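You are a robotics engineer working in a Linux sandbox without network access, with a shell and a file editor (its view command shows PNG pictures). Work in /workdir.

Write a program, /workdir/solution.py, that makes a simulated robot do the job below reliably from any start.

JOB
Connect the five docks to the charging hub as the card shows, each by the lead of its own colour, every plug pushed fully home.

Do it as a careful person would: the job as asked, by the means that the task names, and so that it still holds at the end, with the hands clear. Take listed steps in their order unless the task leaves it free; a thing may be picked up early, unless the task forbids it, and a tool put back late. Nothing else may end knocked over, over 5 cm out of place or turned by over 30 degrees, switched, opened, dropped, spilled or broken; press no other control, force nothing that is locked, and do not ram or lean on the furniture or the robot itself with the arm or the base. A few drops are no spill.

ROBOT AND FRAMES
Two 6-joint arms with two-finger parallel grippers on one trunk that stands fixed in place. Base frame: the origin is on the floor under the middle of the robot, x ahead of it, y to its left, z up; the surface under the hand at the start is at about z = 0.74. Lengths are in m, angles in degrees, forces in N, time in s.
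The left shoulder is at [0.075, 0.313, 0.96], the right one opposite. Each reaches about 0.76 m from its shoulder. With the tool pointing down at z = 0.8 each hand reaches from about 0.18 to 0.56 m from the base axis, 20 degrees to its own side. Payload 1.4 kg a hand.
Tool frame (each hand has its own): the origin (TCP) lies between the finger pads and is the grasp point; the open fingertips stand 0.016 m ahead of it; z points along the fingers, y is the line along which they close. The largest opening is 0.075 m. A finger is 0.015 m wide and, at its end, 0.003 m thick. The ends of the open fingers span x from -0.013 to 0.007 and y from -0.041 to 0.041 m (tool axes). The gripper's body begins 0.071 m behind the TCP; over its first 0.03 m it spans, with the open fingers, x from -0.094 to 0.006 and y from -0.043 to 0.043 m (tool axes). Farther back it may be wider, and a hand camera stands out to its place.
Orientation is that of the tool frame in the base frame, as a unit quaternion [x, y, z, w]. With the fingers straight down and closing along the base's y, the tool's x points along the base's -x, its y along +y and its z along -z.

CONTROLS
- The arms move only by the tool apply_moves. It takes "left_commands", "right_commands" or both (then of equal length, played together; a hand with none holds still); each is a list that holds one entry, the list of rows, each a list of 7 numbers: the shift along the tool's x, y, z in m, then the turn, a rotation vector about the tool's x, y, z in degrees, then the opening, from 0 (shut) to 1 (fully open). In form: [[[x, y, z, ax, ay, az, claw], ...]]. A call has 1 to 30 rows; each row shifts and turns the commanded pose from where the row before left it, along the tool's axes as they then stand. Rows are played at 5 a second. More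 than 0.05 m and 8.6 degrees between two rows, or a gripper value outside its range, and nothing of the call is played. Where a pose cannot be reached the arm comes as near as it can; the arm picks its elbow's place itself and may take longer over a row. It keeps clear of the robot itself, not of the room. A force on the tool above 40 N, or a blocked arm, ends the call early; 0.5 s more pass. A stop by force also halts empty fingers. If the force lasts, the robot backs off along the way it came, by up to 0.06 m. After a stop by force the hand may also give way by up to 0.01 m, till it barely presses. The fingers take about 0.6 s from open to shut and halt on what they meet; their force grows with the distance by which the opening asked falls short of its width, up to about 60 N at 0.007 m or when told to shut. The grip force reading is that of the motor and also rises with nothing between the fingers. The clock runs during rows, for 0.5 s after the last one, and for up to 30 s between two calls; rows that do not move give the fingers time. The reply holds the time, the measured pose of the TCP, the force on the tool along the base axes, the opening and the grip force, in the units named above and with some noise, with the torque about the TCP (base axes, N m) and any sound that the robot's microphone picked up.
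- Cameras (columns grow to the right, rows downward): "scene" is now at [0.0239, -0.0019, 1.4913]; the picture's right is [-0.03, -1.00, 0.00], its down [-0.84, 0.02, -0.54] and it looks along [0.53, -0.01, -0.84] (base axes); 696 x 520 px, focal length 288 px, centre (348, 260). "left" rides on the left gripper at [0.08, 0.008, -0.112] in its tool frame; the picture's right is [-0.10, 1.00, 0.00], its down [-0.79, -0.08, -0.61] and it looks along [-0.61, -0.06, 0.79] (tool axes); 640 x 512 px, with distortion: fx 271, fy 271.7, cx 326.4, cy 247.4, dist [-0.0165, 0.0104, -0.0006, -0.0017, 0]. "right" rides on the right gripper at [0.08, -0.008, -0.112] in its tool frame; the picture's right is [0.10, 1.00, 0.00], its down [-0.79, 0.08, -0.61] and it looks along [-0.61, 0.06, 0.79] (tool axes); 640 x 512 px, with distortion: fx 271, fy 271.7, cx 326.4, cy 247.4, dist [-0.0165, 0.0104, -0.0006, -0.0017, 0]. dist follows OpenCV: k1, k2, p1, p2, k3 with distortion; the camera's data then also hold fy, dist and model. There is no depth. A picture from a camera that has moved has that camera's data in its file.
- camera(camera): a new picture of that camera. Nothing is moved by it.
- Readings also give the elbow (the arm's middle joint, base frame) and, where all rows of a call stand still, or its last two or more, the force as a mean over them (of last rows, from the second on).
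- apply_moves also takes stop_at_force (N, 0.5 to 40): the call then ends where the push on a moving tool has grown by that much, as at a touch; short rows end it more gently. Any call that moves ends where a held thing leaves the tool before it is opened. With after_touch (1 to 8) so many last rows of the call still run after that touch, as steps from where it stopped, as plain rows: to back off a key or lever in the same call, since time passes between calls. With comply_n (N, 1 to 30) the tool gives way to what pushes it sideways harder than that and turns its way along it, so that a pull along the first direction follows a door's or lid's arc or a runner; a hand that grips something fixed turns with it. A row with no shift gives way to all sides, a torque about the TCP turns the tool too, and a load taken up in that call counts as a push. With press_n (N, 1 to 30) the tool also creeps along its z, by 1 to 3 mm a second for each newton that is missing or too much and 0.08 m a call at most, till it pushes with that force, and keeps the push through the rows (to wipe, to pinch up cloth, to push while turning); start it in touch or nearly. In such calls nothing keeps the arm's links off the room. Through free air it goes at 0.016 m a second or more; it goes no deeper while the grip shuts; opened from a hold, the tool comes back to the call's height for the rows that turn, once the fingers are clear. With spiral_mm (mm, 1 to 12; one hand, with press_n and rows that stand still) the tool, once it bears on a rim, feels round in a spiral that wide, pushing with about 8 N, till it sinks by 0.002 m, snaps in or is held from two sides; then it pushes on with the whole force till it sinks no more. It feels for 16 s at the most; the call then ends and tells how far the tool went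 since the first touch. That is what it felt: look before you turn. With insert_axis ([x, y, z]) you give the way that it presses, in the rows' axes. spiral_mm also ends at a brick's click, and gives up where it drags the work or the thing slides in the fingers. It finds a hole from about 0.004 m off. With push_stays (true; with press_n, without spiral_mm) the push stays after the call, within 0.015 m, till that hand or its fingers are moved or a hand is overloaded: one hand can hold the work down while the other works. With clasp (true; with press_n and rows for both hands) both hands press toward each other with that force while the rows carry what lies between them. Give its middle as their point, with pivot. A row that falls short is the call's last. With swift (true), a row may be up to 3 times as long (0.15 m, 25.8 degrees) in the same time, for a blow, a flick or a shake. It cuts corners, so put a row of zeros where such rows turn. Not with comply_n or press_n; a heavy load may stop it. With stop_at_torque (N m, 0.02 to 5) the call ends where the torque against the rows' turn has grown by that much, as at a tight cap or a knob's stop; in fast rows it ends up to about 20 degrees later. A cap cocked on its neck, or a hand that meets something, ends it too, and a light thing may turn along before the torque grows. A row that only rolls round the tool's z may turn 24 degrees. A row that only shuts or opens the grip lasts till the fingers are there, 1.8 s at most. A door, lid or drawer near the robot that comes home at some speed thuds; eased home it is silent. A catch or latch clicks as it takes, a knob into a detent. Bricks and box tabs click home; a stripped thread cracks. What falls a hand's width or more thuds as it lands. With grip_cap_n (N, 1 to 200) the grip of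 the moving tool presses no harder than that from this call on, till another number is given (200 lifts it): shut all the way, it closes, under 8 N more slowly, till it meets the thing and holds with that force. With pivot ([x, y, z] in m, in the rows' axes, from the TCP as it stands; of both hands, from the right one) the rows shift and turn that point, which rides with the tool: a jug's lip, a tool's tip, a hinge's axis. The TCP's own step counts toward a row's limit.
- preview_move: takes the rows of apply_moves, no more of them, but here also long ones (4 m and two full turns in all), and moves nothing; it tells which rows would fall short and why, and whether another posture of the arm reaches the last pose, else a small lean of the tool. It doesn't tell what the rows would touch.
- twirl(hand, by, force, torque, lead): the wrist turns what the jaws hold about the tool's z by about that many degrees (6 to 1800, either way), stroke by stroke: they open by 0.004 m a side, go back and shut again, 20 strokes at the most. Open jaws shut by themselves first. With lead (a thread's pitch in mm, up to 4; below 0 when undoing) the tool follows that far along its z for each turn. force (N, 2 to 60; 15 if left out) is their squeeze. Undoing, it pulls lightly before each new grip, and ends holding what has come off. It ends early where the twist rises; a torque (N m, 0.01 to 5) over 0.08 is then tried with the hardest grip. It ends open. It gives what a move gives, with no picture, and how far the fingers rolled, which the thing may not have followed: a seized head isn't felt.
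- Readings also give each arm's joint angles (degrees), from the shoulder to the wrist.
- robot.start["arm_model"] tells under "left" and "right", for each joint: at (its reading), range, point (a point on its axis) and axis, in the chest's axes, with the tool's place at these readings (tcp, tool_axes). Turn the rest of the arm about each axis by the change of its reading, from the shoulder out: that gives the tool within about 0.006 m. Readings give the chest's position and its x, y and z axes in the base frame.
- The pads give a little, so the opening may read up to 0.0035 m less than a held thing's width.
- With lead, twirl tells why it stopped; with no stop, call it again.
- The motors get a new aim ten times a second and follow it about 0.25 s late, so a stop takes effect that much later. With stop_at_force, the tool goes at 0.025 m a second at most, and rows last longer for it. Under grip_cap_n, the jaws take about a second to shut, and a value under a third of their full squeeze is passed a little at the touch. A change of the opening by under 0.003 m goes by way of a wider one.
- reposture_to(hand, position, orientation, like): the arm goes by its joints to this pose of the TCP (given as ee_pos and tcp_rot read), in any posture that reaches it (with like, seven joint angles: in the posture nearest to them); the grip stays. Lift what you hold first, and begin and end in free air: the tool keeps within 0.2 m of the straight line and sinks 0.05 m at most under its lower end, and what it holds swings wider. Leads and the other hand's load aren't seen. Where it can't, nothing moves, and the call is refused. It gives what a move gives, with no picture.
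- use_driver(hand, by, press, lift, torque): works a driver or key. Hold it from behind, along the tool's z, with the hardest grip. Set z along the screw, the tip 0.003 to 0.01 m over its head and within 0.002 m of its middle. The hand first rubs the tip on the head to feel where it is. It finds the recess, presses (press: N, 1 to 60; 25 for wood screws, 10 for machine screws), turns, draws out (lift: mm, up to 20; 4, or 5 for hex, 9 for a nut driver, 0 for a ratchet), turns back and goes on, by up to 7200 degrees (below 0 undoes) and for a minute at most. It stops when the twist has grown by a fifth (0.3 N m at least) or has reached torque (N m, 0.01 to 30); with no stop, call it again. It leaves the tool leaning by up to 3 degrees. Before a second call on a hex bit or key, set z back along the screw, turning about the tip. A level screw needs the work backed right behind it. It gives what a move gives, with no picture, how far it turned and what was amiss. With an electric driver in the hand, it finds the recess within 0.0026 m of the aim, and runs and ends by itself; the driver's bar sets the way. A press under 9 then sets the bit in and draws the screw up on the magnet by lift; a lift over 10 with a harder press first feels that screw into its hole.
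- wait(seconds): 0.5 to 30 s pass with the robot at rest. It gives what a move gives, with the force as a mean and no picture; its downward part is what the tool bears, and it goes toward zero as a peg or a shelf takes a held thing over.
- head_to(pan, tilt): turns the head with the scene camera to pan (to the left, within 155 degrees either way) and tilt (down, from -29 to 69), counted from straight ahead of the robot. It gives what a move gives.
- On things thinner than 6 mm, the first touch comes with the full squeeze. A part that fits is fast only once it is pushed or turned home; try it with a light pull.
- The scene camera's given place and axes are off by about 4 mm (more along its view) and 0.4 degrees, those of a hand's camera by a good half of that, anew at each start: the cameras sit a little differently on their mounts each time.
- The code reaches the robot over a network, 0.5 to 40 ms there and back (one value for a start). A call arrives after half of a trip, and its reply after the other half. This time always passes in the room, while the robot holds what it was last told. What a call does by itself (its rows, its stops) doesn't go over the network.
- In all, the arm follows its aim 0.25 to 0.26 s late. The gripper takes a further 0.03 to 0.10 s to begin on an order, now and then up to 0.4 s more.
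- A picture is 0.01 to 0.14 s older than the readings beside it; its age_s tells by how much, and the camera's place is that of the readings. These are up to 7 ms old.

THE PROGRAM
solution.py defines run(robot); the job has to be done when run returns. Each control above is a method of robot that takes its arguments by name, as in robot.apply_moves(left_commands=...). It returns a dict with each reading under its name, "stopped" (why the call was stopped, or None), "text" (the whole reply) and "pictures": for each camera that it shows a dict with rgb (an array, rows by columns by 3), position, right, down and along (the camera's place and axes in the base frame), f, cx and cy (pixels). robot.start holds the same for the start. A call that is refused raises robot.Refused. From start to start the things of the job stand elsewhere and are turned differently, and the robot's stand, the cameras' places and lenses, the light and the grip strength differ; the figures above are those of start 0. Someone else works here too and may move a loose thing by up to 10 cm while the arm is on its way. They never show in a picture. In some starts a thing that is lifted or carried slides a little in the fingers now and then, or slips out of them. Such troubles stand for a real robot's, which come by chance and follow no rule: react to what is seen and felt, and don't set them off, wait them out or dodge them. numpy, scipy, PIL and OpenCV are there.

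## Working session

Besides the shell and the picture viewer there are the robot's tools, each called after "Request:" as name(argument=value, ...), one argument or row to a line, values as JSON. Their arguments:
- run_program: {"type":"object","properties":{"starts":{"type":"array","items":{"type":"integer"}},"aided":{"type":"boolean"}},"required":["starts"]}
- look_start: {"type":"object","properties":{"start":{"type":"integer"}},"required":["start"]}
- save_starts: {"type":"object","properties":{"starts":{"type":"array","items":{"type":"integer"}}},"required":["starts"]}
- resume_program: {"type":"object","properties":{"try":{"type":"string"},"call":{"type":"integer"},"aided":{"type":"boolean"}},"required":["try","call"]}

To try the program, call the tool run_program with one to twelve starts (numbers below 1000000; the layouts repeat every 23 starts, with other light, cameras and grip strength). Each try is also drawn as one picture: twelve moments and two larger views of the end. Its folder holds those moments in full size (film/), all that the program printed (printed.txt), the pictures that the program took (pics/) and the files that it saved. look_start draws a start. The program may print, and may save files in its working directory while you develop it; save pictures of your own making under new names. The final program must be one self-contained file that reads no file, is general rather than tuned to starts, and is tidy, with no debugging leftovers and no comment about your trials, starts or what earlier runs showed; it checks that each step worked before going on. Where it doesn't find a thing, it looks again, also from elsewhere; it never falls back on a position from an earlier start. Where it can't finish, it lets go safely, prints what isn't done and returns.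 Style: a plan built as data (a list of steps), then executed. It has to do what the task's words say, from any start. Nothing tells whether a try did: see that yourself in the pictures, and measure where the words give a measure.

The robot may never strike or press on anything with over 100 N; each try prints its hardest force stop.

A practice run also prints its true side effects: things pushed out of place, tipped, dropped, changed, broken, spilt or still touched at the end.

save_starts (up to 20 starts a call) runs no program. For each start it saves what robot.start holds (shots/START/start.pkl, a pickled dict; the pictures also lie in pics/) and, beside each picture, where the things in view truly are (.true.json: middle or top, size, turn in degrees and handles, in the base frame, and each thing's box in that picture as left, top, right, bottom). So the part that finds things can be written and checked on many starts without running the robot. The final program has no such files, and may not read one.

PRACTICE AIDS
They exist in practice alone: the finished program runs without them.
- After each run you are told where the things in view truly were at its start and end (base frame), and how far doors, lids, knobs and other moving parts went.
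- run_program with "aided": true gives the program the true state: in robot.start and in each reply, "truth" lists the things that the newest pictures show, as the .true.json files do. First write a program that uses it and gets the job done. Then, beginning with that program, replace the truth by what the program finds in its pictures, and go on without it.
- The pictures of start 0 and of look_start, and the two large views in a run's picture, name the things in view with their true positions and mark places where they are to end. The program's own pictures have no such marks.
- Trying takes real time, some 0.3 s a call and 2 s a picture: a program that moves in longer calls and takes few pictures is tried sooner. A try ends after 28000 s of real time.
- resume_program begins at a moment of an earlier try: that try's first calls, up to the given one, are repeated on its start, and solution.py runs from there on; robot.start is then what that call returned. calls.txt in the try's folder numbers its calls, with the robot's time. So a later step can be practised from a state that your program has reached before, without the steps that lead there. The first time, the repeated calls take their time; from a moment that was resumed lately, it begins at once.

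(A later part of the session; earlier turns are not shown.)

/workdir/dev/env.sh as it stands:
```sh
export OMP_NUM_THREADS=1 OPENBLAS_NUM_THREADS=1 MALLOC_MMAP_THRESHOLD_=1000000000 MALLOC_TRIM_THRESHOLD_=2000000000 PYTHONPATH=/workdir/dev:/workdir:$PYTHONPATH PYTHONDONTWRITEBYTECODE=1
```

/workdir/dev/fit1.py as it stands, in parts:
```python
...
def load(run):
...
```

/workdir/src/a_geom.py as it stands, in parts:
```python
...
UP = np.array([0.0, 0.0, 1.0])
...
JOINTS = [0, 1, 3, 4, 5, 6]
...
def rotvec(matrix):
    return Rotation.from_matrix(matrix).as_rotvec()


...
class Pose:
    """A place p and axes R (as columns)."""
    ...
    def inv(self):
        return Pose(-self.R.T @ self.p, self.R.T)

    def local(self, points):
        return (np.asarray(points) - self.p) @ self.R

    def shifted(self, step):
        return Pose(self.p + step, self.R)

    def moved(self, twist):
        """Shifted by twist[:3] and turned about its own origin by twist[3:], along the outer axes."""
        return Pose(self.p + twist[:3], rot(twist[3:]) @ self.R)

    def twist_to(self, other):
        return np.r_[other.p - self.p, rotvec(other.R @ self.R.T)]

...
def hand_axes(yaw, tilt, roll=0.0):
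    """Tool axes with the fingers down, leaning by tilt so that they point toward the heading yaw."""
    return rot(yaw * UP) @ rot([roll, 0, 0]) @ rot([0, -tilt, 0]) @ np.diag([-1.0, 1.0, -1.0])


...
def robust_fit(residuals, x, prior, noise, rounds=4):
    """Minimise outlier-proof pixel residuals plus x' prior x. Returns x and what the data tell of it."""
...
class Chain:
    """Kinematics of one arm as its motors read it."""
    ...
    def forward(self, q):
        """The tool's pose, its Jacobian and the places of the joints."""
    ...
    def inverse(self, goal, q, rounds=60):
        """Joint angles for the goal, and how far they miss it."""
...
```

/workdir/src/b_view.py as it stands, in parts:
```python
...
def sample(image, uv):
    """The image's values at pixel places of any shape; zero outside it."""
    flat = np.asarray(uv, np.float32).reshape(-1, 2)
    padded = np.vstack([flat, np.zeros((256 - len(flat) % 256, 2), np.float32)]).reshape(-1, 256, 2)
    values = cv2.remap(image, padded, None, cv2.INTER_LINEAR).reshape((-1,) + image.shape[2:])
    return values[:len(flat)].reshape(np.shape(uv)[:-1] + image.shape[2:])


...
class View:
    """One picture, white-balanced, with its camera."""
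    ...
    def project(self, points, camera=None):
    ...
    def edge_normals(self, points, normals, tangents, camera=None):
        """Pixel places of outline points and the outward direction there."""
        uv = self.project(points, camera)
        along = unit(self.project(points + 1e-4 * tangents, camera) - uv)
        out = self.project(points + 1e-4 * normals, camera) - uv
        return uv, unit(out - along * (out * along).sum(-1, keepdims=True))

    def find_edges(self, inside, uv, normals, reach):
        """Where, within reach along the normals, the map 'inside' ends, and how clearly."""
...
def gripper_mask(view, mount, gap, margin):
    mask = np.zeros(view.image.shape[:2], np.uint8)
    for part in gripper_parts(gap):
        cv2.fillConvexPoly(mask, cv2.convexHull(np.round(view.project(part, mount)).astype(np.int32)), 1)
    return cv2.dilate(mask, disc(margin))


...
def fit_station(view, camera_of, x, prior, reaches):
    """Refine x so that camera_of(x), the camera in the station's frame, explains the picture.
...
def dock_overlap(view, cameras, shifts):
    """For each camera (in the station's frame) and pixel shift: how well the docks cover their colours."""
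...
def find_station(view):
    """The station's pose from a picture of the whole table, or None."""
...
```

View /workdir/dev/v.png

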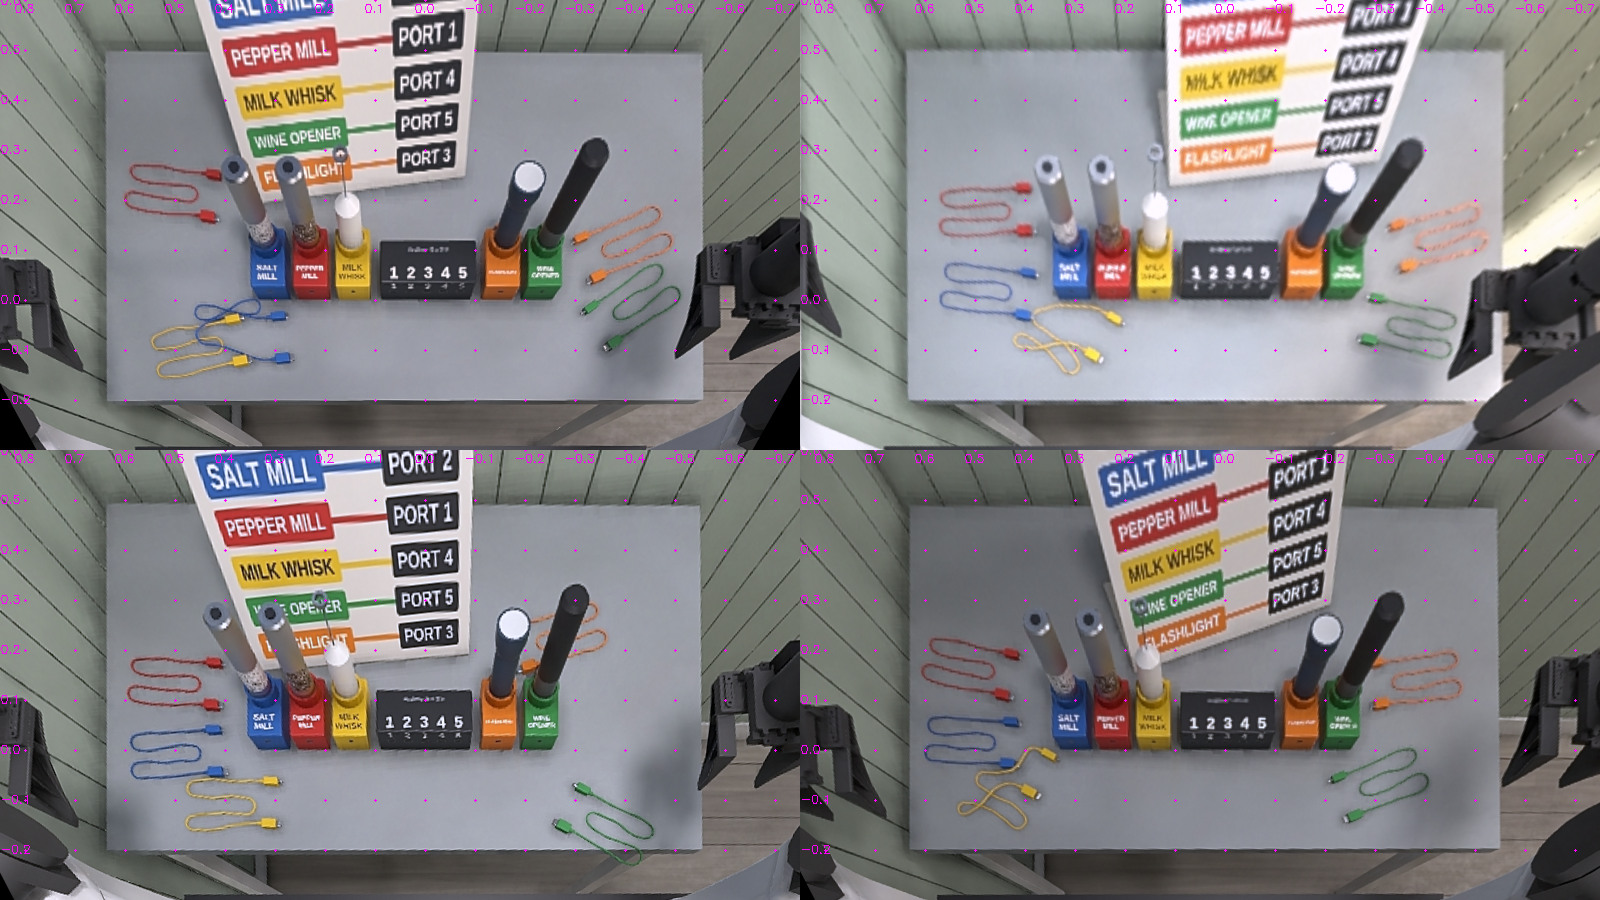

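```bash
cd /workdir; . dev/env.sh; df -h . | tail -1; cat > dev/t8.py <<'E'
import sys,pickle,time
exec(open('src/a_geom.py').read()); exec(open('src/b_view.py').read())
np.set_printoptions(linewidth=200,suppress=True,precision=1)
# mean silhouette of the open fingertips in the plane x=0.007 of the tool
y,z=np.meshgrid(np.arange(-0.07,0.07,0.0002),np.arange(-0.03,0.03,0.0002))
out=[];tips=[]
for i in range(23):
  st=pickle.load(open(f'shots/{i}/start.pkl','rb'))
  for h in ('left','right'):
    v=View(st['pictures'][h]); tool=Pose(st[h+'_ee_pos'],Rotation.from_quat(st[h+'_tcp_rot']).as_matrix()); m=tool.inv()*v.camera
    g=sample(v.image.max(2),v.project(np.stack([0*y+0.007,y,z],-1),m))
    d=(g<0.5*(np.median(g[-30:])+45)).astype(np.uint8)
    n,lab=cv2.connectedComponents(d); t=[]
    for s in (-1,1):
        l=lab[60,int((0.07+s*0.044)/0.0002)]; r,c=np.nonzero(lab==l); b=r>=r.max()-3
        t.append((c[b].mean(),r.max()))
    t=np.array(t); sep=(t[1,0]-t[0,0])*0.2
    if 72<sep<88 and abs(t[0,1]-t[1,1])<6 and t[0,1]<290:
        tips.append((sep,t[:,0].mean()*0.2-70,t[:,1].mean()*0.2-30))
        s=79/sep; M=np.array([[s,0,350-s*t[:,0].mean()],[0,s,230-s*t[:,1].mean()]]); out.append(cv2.warpAffine(g/np.median(g[-30:]),M,g.shape[::-1],borderMode=cv2.BORDER_REPLICATE))
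tips=np.array(tips); print(len(tips),tips.mean(0),tips.std(0))
A=np.median(out,0)
for zz in (16,15.5,15,14,13,12,10,8,5,0,-3,-5,-8,-10,-15,-20):
    r=A[int(round((zz+30)/0.2))]; th=0.5*(1+np.percentile(A[100],10)); e=np.nonzero(np.diff((r<th).astype(int)))[0]; print(zz,(e+0.5)*0.2-70)
E
python3 dev/t8.py
```

```text
/dev/vda        252G  1.7G   80G   3% /
9 [78.1 -0.3 15.1] [2.2 1.4 3.3]
16 [-40.1 -39.1]
15.5 [-40.3 -38.5  38.5  40.3]
15 [-40.7 -37.7  37.7  40.5]
14 [-40.9 -37.1  37.1  40.9]
13 [-41.1 -36.7  36.9  40.9]
12 [-41.1 -36.5  36.7  41.1]
10 [-41.5 -36.1  35.9  41.7]
8 [-41.9 -35.5  35.1  41.9]
5 [-42.3 -34.7  34.1  42.5]
0 [-43.3 -33.5  32.3  43.5]
-3 [-43.9 -32.9  31.7  44.1]
-5 [-44.3 -32.5  -3.1  -2.3  -1.7  -1.1  26.5  28.7  31.1  44.5]
-8 [-44.7 -32.3  -2.5  -2.1  24.1  44.9]
-10 [-45.1 -31.9  22.7  27.9  30.1  45.3]
-15 [-47.1 -31.1  22.3  25.5  29.1  47.1]
-20 [-48.9 -28.9  21.7  24.7  28.3  49.1]
```

```bash
cd /workdir; . dev/env.sh; cat >> src/b_view.py <<'E'

def fit_fingertips(view, mount):
    """The camera's pose on the gripper, from the outline of the open fingertips; None if they aren't clear."""
    rim = ([(0.0407 + 0.18 * (0.015 - z), z, 1, 0.18) for z in np.arange(-0.008, 0.0141, 0.002)]
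           + [(0.0371 - 0.3 * (0.014 - z), z, -1, 0.3) for z in np.arange(0.007, 0.0141, 0.001)]
           + [(y, 0.016, 0, 1) for y in (0.0392, 0.0395, 0.0398)])
    rim = np.vstack([np.array(rim) * [side, 1, side, 1] for side in (-1, 1)])
    points = np.c_[np.full(len(rim), 0.007), rim[:, :2]]
    normals = np.c_[np.zeros(len(rim)), rim[:, 2:]]
    tangents = np.cross(normals, [1, 0, 0])
    bright = view.hsv[..., 2]
    ground = np.median(sample(bright, view.project([(0.007, y, 0.03) for y in np.arange(-0.05, 0.05, 0.005)], mount)))
    dark = np.clip((0.8 - bright / ground) / 0.3, 0, 1).astype(np.float32)
    shifts = np.stack(np.meshgrid(*[np.arange(-0.009, 0.0091, 0.001)] * 2, np.arange(-0.009, 0.0091, 0.003)), -1)
    shifts = shifts.reshape(-1, 1, 3) @ mount.R.T
    cover = (sample(dark, view.project(points - 0.001 * normals - shifts, mount))
             - sample(dark, view.project(points + 0.001 * normals - shifts, mount))).sum(1)
    x, miss = shifts[cover.argmax(), 0], np.ones(1)
    for reach in (3, 2, 2):
        uv, out = view.edge_normals(points, normals, tangents, mount.shifted(x))
        seen, clear = view.find_edges(dark, uv, out, reach)
        keep = clear > 0.4

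        def residuals(y):
            return ((view.project(points, mount.shifted(y)) - seen) * out).sum(1)[keep]

        x, _ = robust_fit(residuals, x, np.eye(3) / 0.005 ** 2, 0.5)
        miss = np.abs(residuals(x))
    return mount.shifted(x) if (miss < 0.8).sum() > 0.7 * len(points) else None

E
cat > src/c_arm.py <<'E'

# ---------------------------------------------------------------- arms

# Joint friction lets each joint rest this far (rad) either side of its aim.
PLAY = np.radians([0.35, 1.1, 0.8, 0.85, 0.62, 0.55])
PLAY_MIDDLE = np.radians([0.0, -0.1, -0.25, 0.2, 0.0, 0.0])
POSE_SCATTER = np.r_[[0.0009] * 3, [0.0045] * 3]


class Calibration:
    """Running estimate of how the true hands differ from their readings.

    Unknowns: the station's shift and turn, and for each arm six joint offsets and four sags under gravity."""

    def __init__(self):
        spread = np.r_[0.007, 0.007, 0.001, 0.006, np.tile(np.radians([0.7, 1.5, 1.5, 1.7, 1.7, 1.7, 0.06, 0.06, 0.3, 0.3]), 2)]
        self.mean = np.r_[np.zeros(4), np.tile(np.radians([0, 0, 0, 0, 0, 0, 0.1, 0.06, 0.25, 0.2]), 2)]
        self.cov = np.diag(spread ** 2)

    def basis(self, side, tool, jac, joints):
        loads = [(2, (joints[1] + joints[2]) / 2, 9), (3, (joints[2] + joints[3]) / 2, 9), (4, joints[4], 4),
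                 (5, joints[5], 3.5), (6, tool([-0.04, 0, -0.09]), 7)]
        torque = np.zeros(6)
        for count, place, weight in loads:
            torque[:count] += (np.cross(place - joints, -weight * UP) * jac[3:].T).sum(1)[:count]
        basis = np.zeros((6, len(self.mean)))
        basis[:3, :3] = np.eye(3)
        basis[:, 3] = np.r_[np.cross(UP, tool.p - [0.5, 0, 0]), UP]
        first = 4 if side == "left" else 14
        basis[:, first:first + 10] = np.c_[jac, (jac * torque)[:, 1:5]]
        return basis

    def update(self, basis, twist, info):
        """Take in a measured twist; info is the inverse of its covariance."""
        noise = np.linalg.inv(info + 1e-3 * np.eye(6)) + np.diag(POSE_SCATTER ** 2)
        gain = self.cov @ basis.T @ np.linalg.inv(basis @ self.cov @ basis.T + noise)
        self.mean = self.mean + gain @ (twist - basis @ self.mean)
        self.cov = self.cov - gain @ basis @ self.cov
        self.cov = (self.cov + self.cov.T) / 2


class Arm:
    """One arm, moved in true coordinates."""

    def __init__(self, rig, side):
        start = rig.robot.start
        self.rig, self.side = rig, side
        self.sign = 1 if side == "left" else -1
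        self.chain = Chain(start["arm_model"][side], Pose(start["chest position"], np.array(start["chest axes"]).T))
        self.aim = self.read()
        self.claw = 1.0
        self.mount = self.aim.inv() * View(start["pictures"][side]).camera
        self.middle = PLAY_MIDDLE.copy()
        self.last_fix = None

    def reading(self, name):
        return self.rig.state[f"{self.side}_{name}"]

    def read(self):
        return Pose(self.reading("ee_pos"), Rotation.from_quat(self.reading("tcp_rot")).as_matrix())

    @property
    def gap(self):
        return self.reading("finger_gap")

    @property
    def q(self):
        return self.chain.inverse(self.read(), np.radians(self.reading("joint angles"))[JOINTS], 3)[0]

    def error(self, q):
        """The twist from the read pose at q to the true one."""
        tool, jac, joints = self.chain.forward(q)
        twist = self.rig.calibration.basis(self.side, tool, jac, joints) @ self.rig.calibration.mean
        if self.last_fix is not None:
            pose, rest = self.last_fix
            apart = pose.twist_to(tool) * [1, 1, 1, 0.2, 0.2, 0.2]
            twist = twist + rest * np.exp(-apart @ apart / 0.08 ** 2)
        return twist

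    def pose(self, q=None):
        q = self.q if q is None else q
        return self.chain.forward(q)[0].moved(self.error(q))

    def solve(self, goal, q=None):
        """Joint angles that truly put the tool at the goal, and how far they miss it."""
        q, miss = self.q if q is None else q, 0.0
        for _ in range(3):
            q, miss = self.chain.inverse(goal.moved(-self.error(q)), q)
        return q, miss

    def send(self, aims, claw=None, **options):
        """Play one row for each commanded pose."""
        self.claw = self.claw if claw is None else claw
        for first in range(0, len(aims), 30):
            rows = []
            for aim in aims[first:first + 30]:
                step = self.aim.inv() * aim
                rows.append([float(v) for v in (*step.p, *np.degrees(rotvec(step.R)), self.claw)])
                self.aim = aim
            reply = self.rig.call("apply_moves", **{f"{self.side}_commands": [rows]}, **options)
            if reply["stopped"]:
                self.aim = self.read()
                return False
        return True

    def line(self, start, end, step=0.03):
        twist = start.twist_to(end)
        count = int(np.ceil(max(np.linalg.norm(twist[:3]) / step, np.linalg.norm(twist[3:]) / 0.14, 1e-6)))
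        return [start.moved(twist * (i + 1) / count) for i in range(count)]

    def aim_for(self, q, q_from):
        """The command under which the joints, coming from q_from, come to rest at q."""
        return self.chain.forward(q + self.middle + PLAY * np.clip((q - q_from) / 0.001, -1, 1))[0]

    def go(self, *goals, claw=None, step=0.03, **options):
        """Move in straight lines through the goals."""
        aims, last, q = [], self.aim, self.q
        for goal in goals:
            q_from, q = q, self.solve(goal, q)[0]
            aim = self.aim_for(q, q_from)
            aims += self.line(last, aim, step)
            last = aim
        return self.send(aims + [last], claw, **options)

    def settle(self, goal, tolerance=0.0005, rounds=4, point=(0, 0, 0)):
        """Creep until this point of the tool is within the tolerance of its place at the goal."""
        for _ in range(rounds):
            now = self.pose()
            if (np.linalg.norm(now(point) - goal(point)) < tolerance
                    and np.linalg.norm(now.twist_to(goal)[3:]) < 0.006 + 10 * tolerance):
                return True
            before = self.q
            target = self.solve(goal, before)[0]
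            aim = self.aim_for(target, before)
            if not self.send(self.line(self.aim, aim, 0.012) + [aim]):
                return False
            after = self.q
            lag = self.chain.inverse(self.aim, after)[0] - after
            way = np.sign(target - before)
            middle = lag - way * PLAY
            learnt = ((after - before) * way > 0.002) | ((middle - self.middle) * way > 0)
            self.middle = np.where(learnt, np.clip(middle, PLAY_MIDDLE - 0.03, PLAY_MIDDLE + 0.03), self.middle)
        return np.linalg.norm(self.pose()(point) - goal(point)) < tolerance

    def grip(self, opening, rows=3):
        return self.send([self.aim] * rows, float(np.clip(opening / 0.075, 0, 1)))

    def look(self):
        """A picture whose camera pose is refined on the station where that is in view."""
        view = View(self.rig.call("camera", camera=self.side)["pictures"][self.side])
        view.blocked = gripper_mask(view, self.mount, self.gap, 4)
        view.fixed = self.refine(view)
        view.tool = self.pose()
        view.camera = view.tool * self.mount
        return view

    def refine(self, view):
        calibration, frame = self.rig.calibration, self.rig.station.inv()
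        tool, jac, joints = self.chain.forward(self.q)
        basis = calibration.basis(self.side, tool, jac, joints)
        expected = basis @ calibration.mean
        cov = basis @ calibration.cov @ basis.T + np.diag((1.3 * POSE_SCATTER) ** 2)
        prior = np.linalg.inv(cov)

        def camera_of(x):
            return frame * tool.moved(expected + x) * self.mount

        x, reaches = np.zeros(6), (6, 3, 2)
        if np.sqrt(np.diag(cov)[:3].max()) > 0.004:
            turns = [np.radians([0, 0, 0, a, b, c]) for a in range(-6, 7, 2) for b in (-4, 0, 4) for c in (-4, 0, 4)]
            shifts = np.stack(np.meshgrid(np.arange(-36, 37, 2), np.arange(-40, 41, 2)), -1).reshape(-1, 2)
            scores = dock_overlap(view, [camera_of(turn) for turn in turns], shifts)
            turn, shift = np.unravel_index(scores.argmax(), scores.shape)
            camera = camera_of(turns[turn])
            x = turns[turn].copy()
            x[:3] = -frame.R.T @ camera.R[:, :2] @ shifts[shift] * camera.p[0] / -camera.R[0, 2] / view.lens[0, 0]
            reaches = (12, 8, 5, 3, 2)
        x, info, agree = fit_station(view, camera_of, x, prior, reaches)
        LOG("fix", self.side, agree, (x[:3] * 1000).round(1), np.degrees(x[3:]).round(2), "chi %.1f" % (x @ prior @ x))
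        if agree < 40 or x @ prior @ x > 40:
            return False
        measured = x + np.linalg.solve(info + 1e-3 * np.eye(6), prior @ x)
        calibration.update(basis, expected + measured, info)
        self.last_fix = (tool, expected + x - basis @ calibration.mean)
        return True


class Rig:
    """The robot with its latest readings."""

    def __init__(self, robot):
        self.robot, self.state = robot, robot.start
        self.calibration = Calibration()
        self.station = None
        self.arms = {side: Arm(self, side) for side in ("left", "right")}

    def call(self, name, **arguments):
        reply = getattr(self.robot, name)(**arguments)
        if "left_ee_pos" in reply:
            self.state = reply
        return reply

E
cat > dev/wrap.py <<'E'

import pickle as _pickle, time as _time, traceback as _tb
_LOGF = open("log.txt", "w")
_CALLS = []
np.set_printoptions(linewidth=220, suppress=True, precision=4)

def LOG(*a):
    print("[%d]" % len(_CALLS), *a, file=_LOGF, flush=True)

class _Rec:
    def __init__(s, robot):
        s._r = robot; s.start = robot.start; s.Refused = robot.Refused
        s._f = open("calls.pkl", "wb"); _pickle.dump(robot.start, s._f)
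    def __getattr__(s, name):
        def f(**kw):
            r = getattr(s._r, name)(**kw)
            c = dict(r); c["pictures"] = {k: {a: b for a, b in p.items() if a != "rgb"} for k, p in r.get("pictures", {}).items()}
            _CALLS.append(name); _pickle.dump((name, kw, c), s._f); s._f.flush()
            extra = [l for l in r["text"].split("\n") if not l.startswith(("left_", "right_", "chest", "head pan", "clock", "taken", "left joints", "right joints"))]
            if r.get("stopped") or extra: LOG("   !!", name, r.get("stopped"), extra)
            if "truth" in r and r["truth"]: s.truth = {t["name"]: t for t in r["truth"]}
            return r
        return f

_run = run
def run(robot):
    t = _time.time(); c = _time.process_time()
    try:
        _run(_Rec(robot))
    except Exception:
        LOG(_tb.format_exc()); print("CRASH", _tb.format_exc()[-400:])
    LOG("real %.0f cpu %.0f" % (_time.time() - t, _time.process_time() - c))
E
cat > dev/exp1.py <<'E'

def run(robot):
    rig = Rig(robot); L, R = rig.arms['left'], rig.arms['right']
    truth = {t['name']: t for t in robot.start['truth']}
    for a in (L, R): a.go(Pose([0.24, a.sign * 0.46, 0.97], hand_axes(0, 0)))
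    rig.call('head_to', pan=0, tilt=58)
    rig.station = S = find_station(View(rig.call('camera', camera='scene')['pictures']['scene']))
    LOG('station', S.p, S.yaw)
    rad = np.radians
    for a in (R, L):
        a.go(Pose(S([-0.13, a.sign * 0.1, 0.14]), hand_axes(0, rad(20))), Pose(S([-0.11, a.sign * 0.02, 0.03]), hand_axes(0, rad(20))))
        v = View(rig.call('camera', camera=a.side)['pictures'][a.side]); m = fit_fingertips(v, a.mount)
        LOG('mount', None if m is None else (m.p - a.mount.p) * 1000)
        if m is not None: a.mount = m
        a.look()
        a.go(Pose(S([-0.10, a.sign * 0.2, 0.10]), hand_axes(-a.sign * rad(40), rad(15)))); a.look()
        a.go(Pose(S([-0.10, a.sign * 0.35, 0.10]), hand_axes(-a.sign * rad(80), rad(25)))); a.look()
        if a is R:
            def show(tag):
                q = a.q; lag = a.chain.inverse(a.aim, q)[0] - q
                LOG(tag, 'true', S.local(a.pose().p), 'read-aim', ((a.read().p - a.aim.p) * 1000).round(1), 'lag', np.degrees(lag).round(1), 'F', a.reading('contact_force'), a.reading('wrist_torque'), 'tau', (-a.chain.forward(q)[1].T @ np.r_[a.reading('contact_force'), a.reading('wrist_torque')]).round(2))
            g = Pose(S([-0.035, -0.08, 0.03]), hand_axes(0, rad(25)))
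            a.go(g.shifted([-0.03, 0, 0.03]), g, claw=0.0); show('go')
            for d in ([0, 0, 0], [0, 0.002, 0], [0, 0, 0.002], [0, -0.001, -0.001], [0.005, 0, 0]):
                g = g.shifted(d); n = len(_CALLS); ok = a.settle(g, 0.0003, 5); LOG('settle', ok, len(_CALLS) - n, (a.pose().p - g.p) * 1000, np.degrees(a.middle).round(2))
            a.look()
            base = a.aim
            for k in range(1, 9):
                a.send([base.shifted([0.008 * k, 0, 0])] * 4); show('push')
                if k in (4, 8): a.look()
            a.send(a.line(a.aim, base) + [base]); show('back')
            a.go(g); a.settle(g); show('again')
            base = a.aim; aims = a.line(base, base.shifted([0.08, 0, 0]), 0.005)
            ok = a.send(aims, stop_at_force=4); LOG(rig.state['text']); show('stopforce')
            a.send([a.aim] * 3); show('hold')
            a.send(a.line(a.aim, a.aim.shifted([-0.03, 0, 0]), 0.01) + [a.aim.shifted([-0.03, 0, 0])] * 2); show('back30')
            a.send(a.line(a.aim, a.aim.shifted([0.01, 0, 0]), 0.01) + [a.aim.shifted([0.01, 0, 0])] * 2); show('fwd10')
            a.go(g); a.settle(g); show('again')
            ax = [float(x) for x in a.aim.R.T @ [1, 0, 0]]
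            a.send([a.aim] * 15, press_n=12, insert_axis=ax); LOG(rig.state['text']); show('press')
            a.send([a.aim] * 3); show('hold')
            a.send(a.line(a.aim, a.aim.shifted([-0.03, 0, 0]), 0.01) + [a.aim.shifted([-0.03, 0, 0])] * 2); show('back30')
            a.go(Pose(S([-0.1, -0.15, 0.1]), hand_axes(0, rad(25))), Pose([0.24, a.sign * 0.46, 0.97], hand_axes(0, 0)), claw=1.0); show('park')
    a = L
    t = truth['blue hub plug']; yaw = rad(t['yaw'] + 90); fwd = np.array([np.cos(yaw), np.sin(yaw), 0])
    g = Pose(np.array(t['centre']) - 0.012 * fwd + [0, 0, 0.014], hand_axes(yaw, rad(25)))
    a.go(g.shifted([0, 0, 0.05]), claw=0.55); a.look()
    a.go(g.shifted([0, 0, 0.015])); a.look(); a.settle(g, 0.001); a.look()
    a.grip(0, 4); LOG('gap', a.gap, a.reading('grasp_force')); a.look()
    a.go(g.shifted([0, 0, 0.05])); a.look()
    h = Pose(S([-0.06, 0.032, 0.045]), hand_axes(0, rad(25)))
    a.go(h.shifted([-0.03, 0.05, 0.02]), h); a.look()
    LOG(robot.truth.get('blue hub plug'), a.pose().p)
    R.go(Pose(S([-0.08, -0.2, 0.1]), hand_axes(rad(80), rad(30))), Pose(S([-0.08, -0.06, 0.05]), hand_axes(rad(80), rad(40)))); R.look()
    LOG(robot.truth.get('blue hub plug'), a.pose().p)
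E
cat src/a_geom.py src/b_view.py src/c_arm.py dev/exp1.py dev/wrap.py > solution.py; python3 -m py_compile solution.py
```

```text
(no output)
```

Request:
run_program(
  starts=[10],
  aided=true,
)

```text
start 10: the program ran to its end; ended at 111 s after 89 calls; force stops 0; side effects: blue charge lead a is still touched; picture: runs/006_start10/film.png
truly, at the start (base frame, m): blue charging lead middle [0.434, 0.321, 0.744]; blue hub plug middle [0.363, 0.21, 0.746], turned -174.0 degrees; blue dock plug middle [0.446, 0.22, 0.746], turned -174.0 degrees; red charging lead middle [0.699, 0.454, 0.742]; red hub plug middle [0.642, 0.357, 0.746], turned 172.0 degrees; red dock plug middle [0.726, 0.346, 0.746], turned 172.0 degrees; yellow charging lead middle [0.38, 0.403, 0.742]; yellow hub plug middle [0.357, 0.294, 0.746], turned -170.0 degrees; yellow dock plug middle [0.44, 0.308, 0.746], turned -170.0 degrees; green charging lead middle [0.483, -0.504, 0.742]; green hub plug middle [0.39, -0.441, 0.746], turned 34.0 degrees; green dock plug middle [0.46, -0.394, 0.746], turned 34.0 degrees; orange charging lead middle [0.601, -0.487, 0.742]; orange hub plug middle [0.522, -0.408, 0.746], turned 23.0 degrees; orange dock plug middle [0.599, -0.376, 0.746], turned 23.0 degrees; cordless wine opener middle [0.559, -0.292, 0.875], turned -90.0 degrees
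truly, at the end (base frame, m): blue charging lead middle [0.424, 0.159, 0.748]; blue hub plug middle [0.423, -0.041, 0.774], turned -90.0 degrees; blue dock plug middle [0.443, 0.139, 0.746], turned -179.0 degrees; red charging lead middle [0.699, 0.454, 0.742]; red hub plug middle [0.642, 0.357, 0.746], turned 172.0 degrees; red dock plug middle [0.726, 0.346, 0.746], turned 172.0 degrees; yellow charging lead middle [0.362, 0.309, 0.742]; yellow dock plug middle [0.404, 0.124, 0.746], turned -171.0 degrees; green charging lead middle [0.483, -0.504, 0.742]; green hub plug middle [0.39, -0.441, 0.746], turned 34.0 degrees; green dock plug middle [0.46, -0.394, 0.746], turned 34.0 degrees; orange charging lead middle [0.601, -0.487, 0.742]; orange hub plug middle [0.522, -0.408, 0.746], turned 23.0 degrees; cordless flashlight middle [0.559, -0.212, 0.854], turned -90.0 degrees; cordless milk whisk middle [0.559, 0.072, 0.872], turned -90.0 degrees; cordless wine opener middle [0.559, -0.292, 0.875], turned -90.0 degrees
```

```bash
cd /workdir; grep -v -E "^(left_|right_|chest|head|right joints)" $(ls -d runs/*/ | tail -1)log.txt | cut -c1-330; ls $(ls -d runs/*/ | tail -1)pics/*.png | xargs -n1 basename | tr '\n' ' '
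```

```text
[4] station [ 0.4821 -0.0689  0.74  ] -0.0034654950373154757
[6] mount [-3.353   3.0341 -1.0679]
[7] fix right 136 [11.3 -2.4  3.1] [-1.78 -0.8  -1.92] chi 4.2
[9] fix right 78 [-4.2  3.6  0.2] [0.19 0.12 0.02] chi 5.4
[11] fix right 96 [5.6 2.9 1.5] [0.49 0.12 0.17] chi 10.0
[12] go true [-0.0365 -0.079   0.0325] read-aim [-8.1 -0.6  4.2] lag [-0.3  1.5 -1.2 -1.   0.1  0.2] F [-2.7, -1.0, 1.1] [0.0, 0.07, 0.03] tau [-0.07 -0.16 -0.96 -0.67  0.05  0.06]
[17] settle False 5 [1.7515 0.9157 1.8203] [-0.14 -0.01  0.16 -0.15 -0.25 -0.25]
[22] settle False 5 [-3.3759 -0.7698 -2.296 ] [ 0.02 -0.07 -0.29 -0.02  0.08 -0.18]
[27] settle False 5 [-1.4223 -0.8528 -1.8293] [-0.08 -0.45 -0.28  0.4  -0.09 -0.2 ]
[32] settle False 5 [ 1.9194 -0.5498  1.5879] [ 0.23 -0.36  0.1  -0.15 -0.06 -0.09]
[37] settle False 5 [0.5952 0.6391 0.8264] [ 0.09 -0.17  0.02 -0.07  0.17 -0.01]
[38] fix right 99 [ 0.5  0.3 -1.2] [-0.04 -0.06 -0.21] chi 1.3
[39] push true [-0.0191 -0.0748  0.0383] read-aim [-2.8 -1.2 -2.8] lag [ 0.  -0.  -0.7  0.5  0.1  0.2] F [-0.9, -0.6, -0.2] [0.01, 0.01, 0.0] tau [ 0.1  -0.28 -0.48 -0.27 -0.02  0.02]
[40] push true [-0.0175 -0.0758  0.0409] read-aim [-9.2 -2.2 -0.2] lag [-0.1  0.8 -1.  -1.2  0.1 -0.2] F [-1.9, -0.4, -0.4] [0.01, -0.06, -0.04] tau [-0.1  -0.44 -0.8  -0.42  0.03 -0.02]
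[41] push true [-0.0174 -0.0761  0.0412] read-aim [-17.1  -2.6  -0.1] lag [-0.5  1.3 -1.4 -2.9  0.  -0.5] F [-6.1, -1.4, 3.5] [0.0, -0.15, -0.04] tau [-0.37  0.5  -1.37 -1.11  0.07  0.02]
[42] push true [-0.0177 -0.0766  0.0415] read-aim [-25.4  -3.1   0.1] lag [-0.7  1.7 -1.6 -4.6  0.3 -0.5] F [-7.9, -0.9, 3.9] [0.07, -0.19, -0.08] tau [-0.81  0.47 -1.77 -1.41  0.29 -0.07]
[43] fix right 89 [-0.6  3.   0.8] [ 0.12 -0.1   0.16] chi 6.1
[44] push true [-0.0187 -0.0741  0.0434] read-aim [-33.4  -3.5   0.3] lag [-0.8  2.1 -1.9 -6.4  0.7 -0.6] F [-9.6, -1.0, 6.7] [0.04, -0.25, -0.1] tau [-1.02  1.38 -1.64 -1.66  0.32 -0.08]
[45] push true [-0.0182 -0.0744  0.0439] read-aim [-41.   -3.9   0.7] lag [-1.   2.4 -2.1 -8.1  1.1 -0.5] F [-11.4, -1.8, 8.0] [0.02, -0.28, -0.09] tau [-0.99  1.59 -2.05 -2.12  0.29 -0.03]
[46] push true [-0.0183 -0.0747  0.0444] read-aim [-49.1  -4.1   1. ] lag [ -1.2   2.5  -1.9 -10.3   1.2  -0.7] F [-13.1, -1.9, 9.3] [0.01, -0.37, -0.1] tau [-1.2   1.93 -2.26 -2.47  0.34 -0.04]
[47] push true [-0.0184 -0.0751  0.0447] read-aim [-57.3  -4.5   1.2] lag [ -1.3   2.9  -2.3 -11.8   1.7  -0.8] F [-14.0, -1.8, 9.5] [0.08, -0.39, -0.09] tau [-1.39  1.91 -2.47 -2.69  0.48 -0.05]
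[48] fix right 90 [-2.   2.7  1. ] [0.14 0.07 0.33] chi 8.7
[49] back true [-0.0303 -0.0745  0.0345] read-aim [-3.8 -4.1 -8.8] lag [ 0.6 -1.6  1.  -1.7  0.8  0.6] F [1.7, 0.4, -0.2] [-0.01, -0.01, 0.03] tau [ 0.08  0.24  0.65  0.4  -0.04  0.02]
[54] again true [-0.0314 -0.0811  0.0298] read-aim [ 2.8  0.2 -2.6] lag [-0.1 -0.8  0.6  0.2 -0.6 -0.8] F [1.0, 1.5, -1.1] [0.0, -0.01, -0.03] tau [-0.4  -0.15  0.34  0.29  0.16 -0.09]
[55]    !! apply_moves stopped in row 6 (right hand): the force on the tool changed by as much as was asked; the commanded pose now lies on the row's line, as far along as the tool got ["stopped in row 6 (right hand): the force on the tool changed by as much as was asked; the commanded pose now lies on the row's line, as far alo
[55] clock: 64.7
stopped in row 6 (right hand): the force on the tool changed by as much as was asked; the commanded pose now lies on the row's line, as far along as the tool got
[55] stopforce true [-0.0224 -0.0798  0.0368] read-aim [0. 0. 0.] lag [0. 0. 0. 0. 0. 0.] F [-0.2, 0.6, 1.8] [-0.02, -0.02, 0.03] tau [-0.3   0.75  0.49  0.14  0.08  0.01]
[56] hold true [-0.0224 -0.0798  0.0368] read-aim [0. 0. 0.] lag [0. 0. 0. 0. 0. 0.] F [0.2, 0.8, 2.2] [-0.04, -0.02, 0.02] tau [-0.31  0.98  0.76  0.26  0.07 -0.  ]
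[57] back30 true [-0.0541 -0.083   0.0294] read-aim [-2.3 -2.7 -8. ] lag [ 0.4 -1.2 -0.   0.3  0.5  0.4] F [1.6, 0.5, -1.5] [-0.04, -0.02, 0.01] tau [ 0.05 -0.24  0.34  0.31 -0.05  0.01]
[58] fwd10 true [-0.0465 -0.082   0.0332] read-aim [-4.5 -1.8 -4. ] lag [ 0.1  0.1 -1.5  1.3  0.2  0. ] F [-0.4, -0.7, -0.2] [0.0, 0.0, 0.0] tau [ 0.2  -0.2  -0.31 -0.16 -0.08  0.03]
[63] again true [-0.0284 -0.0802  0.0316] read-aim [-8.6 -0.7 -8.8] lag [-0.1 -0.7 -0.9  0.1  0.8  0.7] F [1.4, 0.7, -0.2] [0.0, 0.02, 0.01] tau [-0.07  0.19  0.56  0.33  0.04 -0.02]
[64] clock: 77.4
[64] press true [-0.0226 -0.0815  0.0382] read-aim [-2.4 -2.6 -2.8] lag [  1.1  -4.2   8.9 -12.3   2.7   1.2] F [-11.8, -0.3, 7.2] [0.06, -0.43, -0.06] tau [-1.59  1.33 -2.16 -1.96  0.52 -0.07]
[65] hold true [-0.0227 -0.0815  0.0382] read-aim [-2.5 -2.6 -2.8] lag [  1.1  -4.2   9.  -12.5   2.7   1.2] F [-11.6, -0.7, 7.6] [0.04, -0.41, -0.03] tau [-1.43  1.48 -2.07 -1.96  0.45 -0.02]
[66] back30 true [-0.0219 -0.0802  0.0375] read-aim [28.1 -1.  -2.9] lag [ 2.5 -6.2 11.1 -7.9  2.9  2.7] F [-3.7, -0.4, 4.9] [0.01, -0.18, 0.04] tau [-0.44  1.51 -0.   -0.38  0.11  0.05]
[67] park true [-0.2015 -0.3909  0.2344] read-aim [39.5  0.9 -5. ] lag [-4.1 -6.   5.3  1.8  0.8 -5.2] F [-1.9, 1.0, -1.1] [-0.04, -0.04, -0.01] tau [ 0.11 -0.2  -0.73 -0.44 -0.04 -0.05]
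[69] mount [-0.1714 -0.5287  0.6507]
[70] fix left 124 [-4.5 -9.   7. ] [-2.39 -1.71  1.  ] chi 7.4
[72] fix left 114 [-2.7 -2.2  2.5] [-0.46 -0.01 -0.26] chi 8.2
[74] fix left 111 [-1.8 -1.8  1.1] [-0.47 -0.4   0.17] chi 5.0
[76] fix left 98 [0.1 0.3 0.3] [-0.11 -0.11  0.16] chi 0.5
[78] fix left 81 [-1.3  0.7 -0. ] [-0.05 -0.08  0.36] chi 2.2
[81] fix left 78 [-2.4 -0.3 -0.4] [0.08 0.02 0.07] chi 3.4
[82] gap 0.0169 58.8
[83] fix left 92 [-1.6 -0.4 -0.4] [0.09 0.02 0.11] chi 2.0
[85] fix left 110 [0.1 0.  0.2] [-0.05  0.05  0.2 ] chi 0.4
[87] fix left 164 [ 0.4  1.5 -0.2] [ 0.27 -0.33  0.04] chi 2.8
[87] {'name': 'blue hub plug', 'centre': [0.424, -0.041, 0.773], 'size': [0.018, 0.012, 0.037], 'yaw': -90.0, 'tilt': 91, 'foot_top_z': [0.767, 0.78]} [ 0.4167 -0.0397  0.7869]
[89] fix right 92 [ 0.7 -1.6 -0. ] [-0.21 -0.16 -0.2 ] chi 2.6
[89] {'name': 'blue hub plug', 'centre': [0.423, -0.041, 0.774], 'size': [0.018, 0.012, 0.037], 'yaw': -90.0, 'tilt': 91, 'foot_top_z': [0.767, 0.78]} [ 0.4162 -0.0388  0.7873]
[89] real 148 cpu 5
000_left.png 000_right.png 000_scene.png 004_scene.png 006_right.png 007_right.png 010_right.png 012_right.png 045_right.png 051_right.png 057_right.png 083_left.png 084_left.png 087_left.png 089_left.png 092_left.png 094_left.png 097_left.png 100_left.png 102_left.png 104_left.png 107_right.png 
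```

```bash
cd /workdir; ls; ls src dev runs; cat dev/env.sh; wc -l src/*.py; nproc; free -g
```

```text
__pycache__
dev
pics
runs
shots
solution.py
src
start0
dev:
base.py
env.sh
exp1.py
fit1.py
fit2.py
fit3.py
fit4.py
front.npy
kin.py
m0.png
m1.png
m2.png
m3.png
mont.py
poses.pkl
sheet.py
t1.py
t2.py
t3.py
t4.py
t5.py
t6.py
t7.py
t8.py
v.png
vis.py
wrap.py

runs:
003_start10
004_start10
005_start10
005_start21
005_start8
006_start10

src:
a_geom.py
b_view.py
c_arm.py
export OMP_NUM_THREADS=1 OPENBLAS_NUM_THREADS=1 MALLOC_MMAP_THRESHOLD_=1000000000 MALLOC_TRIM_THRESHOLD_=2000000000 PYTHONPATH=/workdir/dev:/workdir:$PYTHONPATH PYTHONDONTWRITEBYTECODE=1
  185 src/a_geom.py
  285 src/b_view.py
  202 src/c_arm.py
  672 total
2
               total        used        free      shared  buff/cache   available
Mem:               3           0           3           0           0           3
Swap:              0           0           0
```

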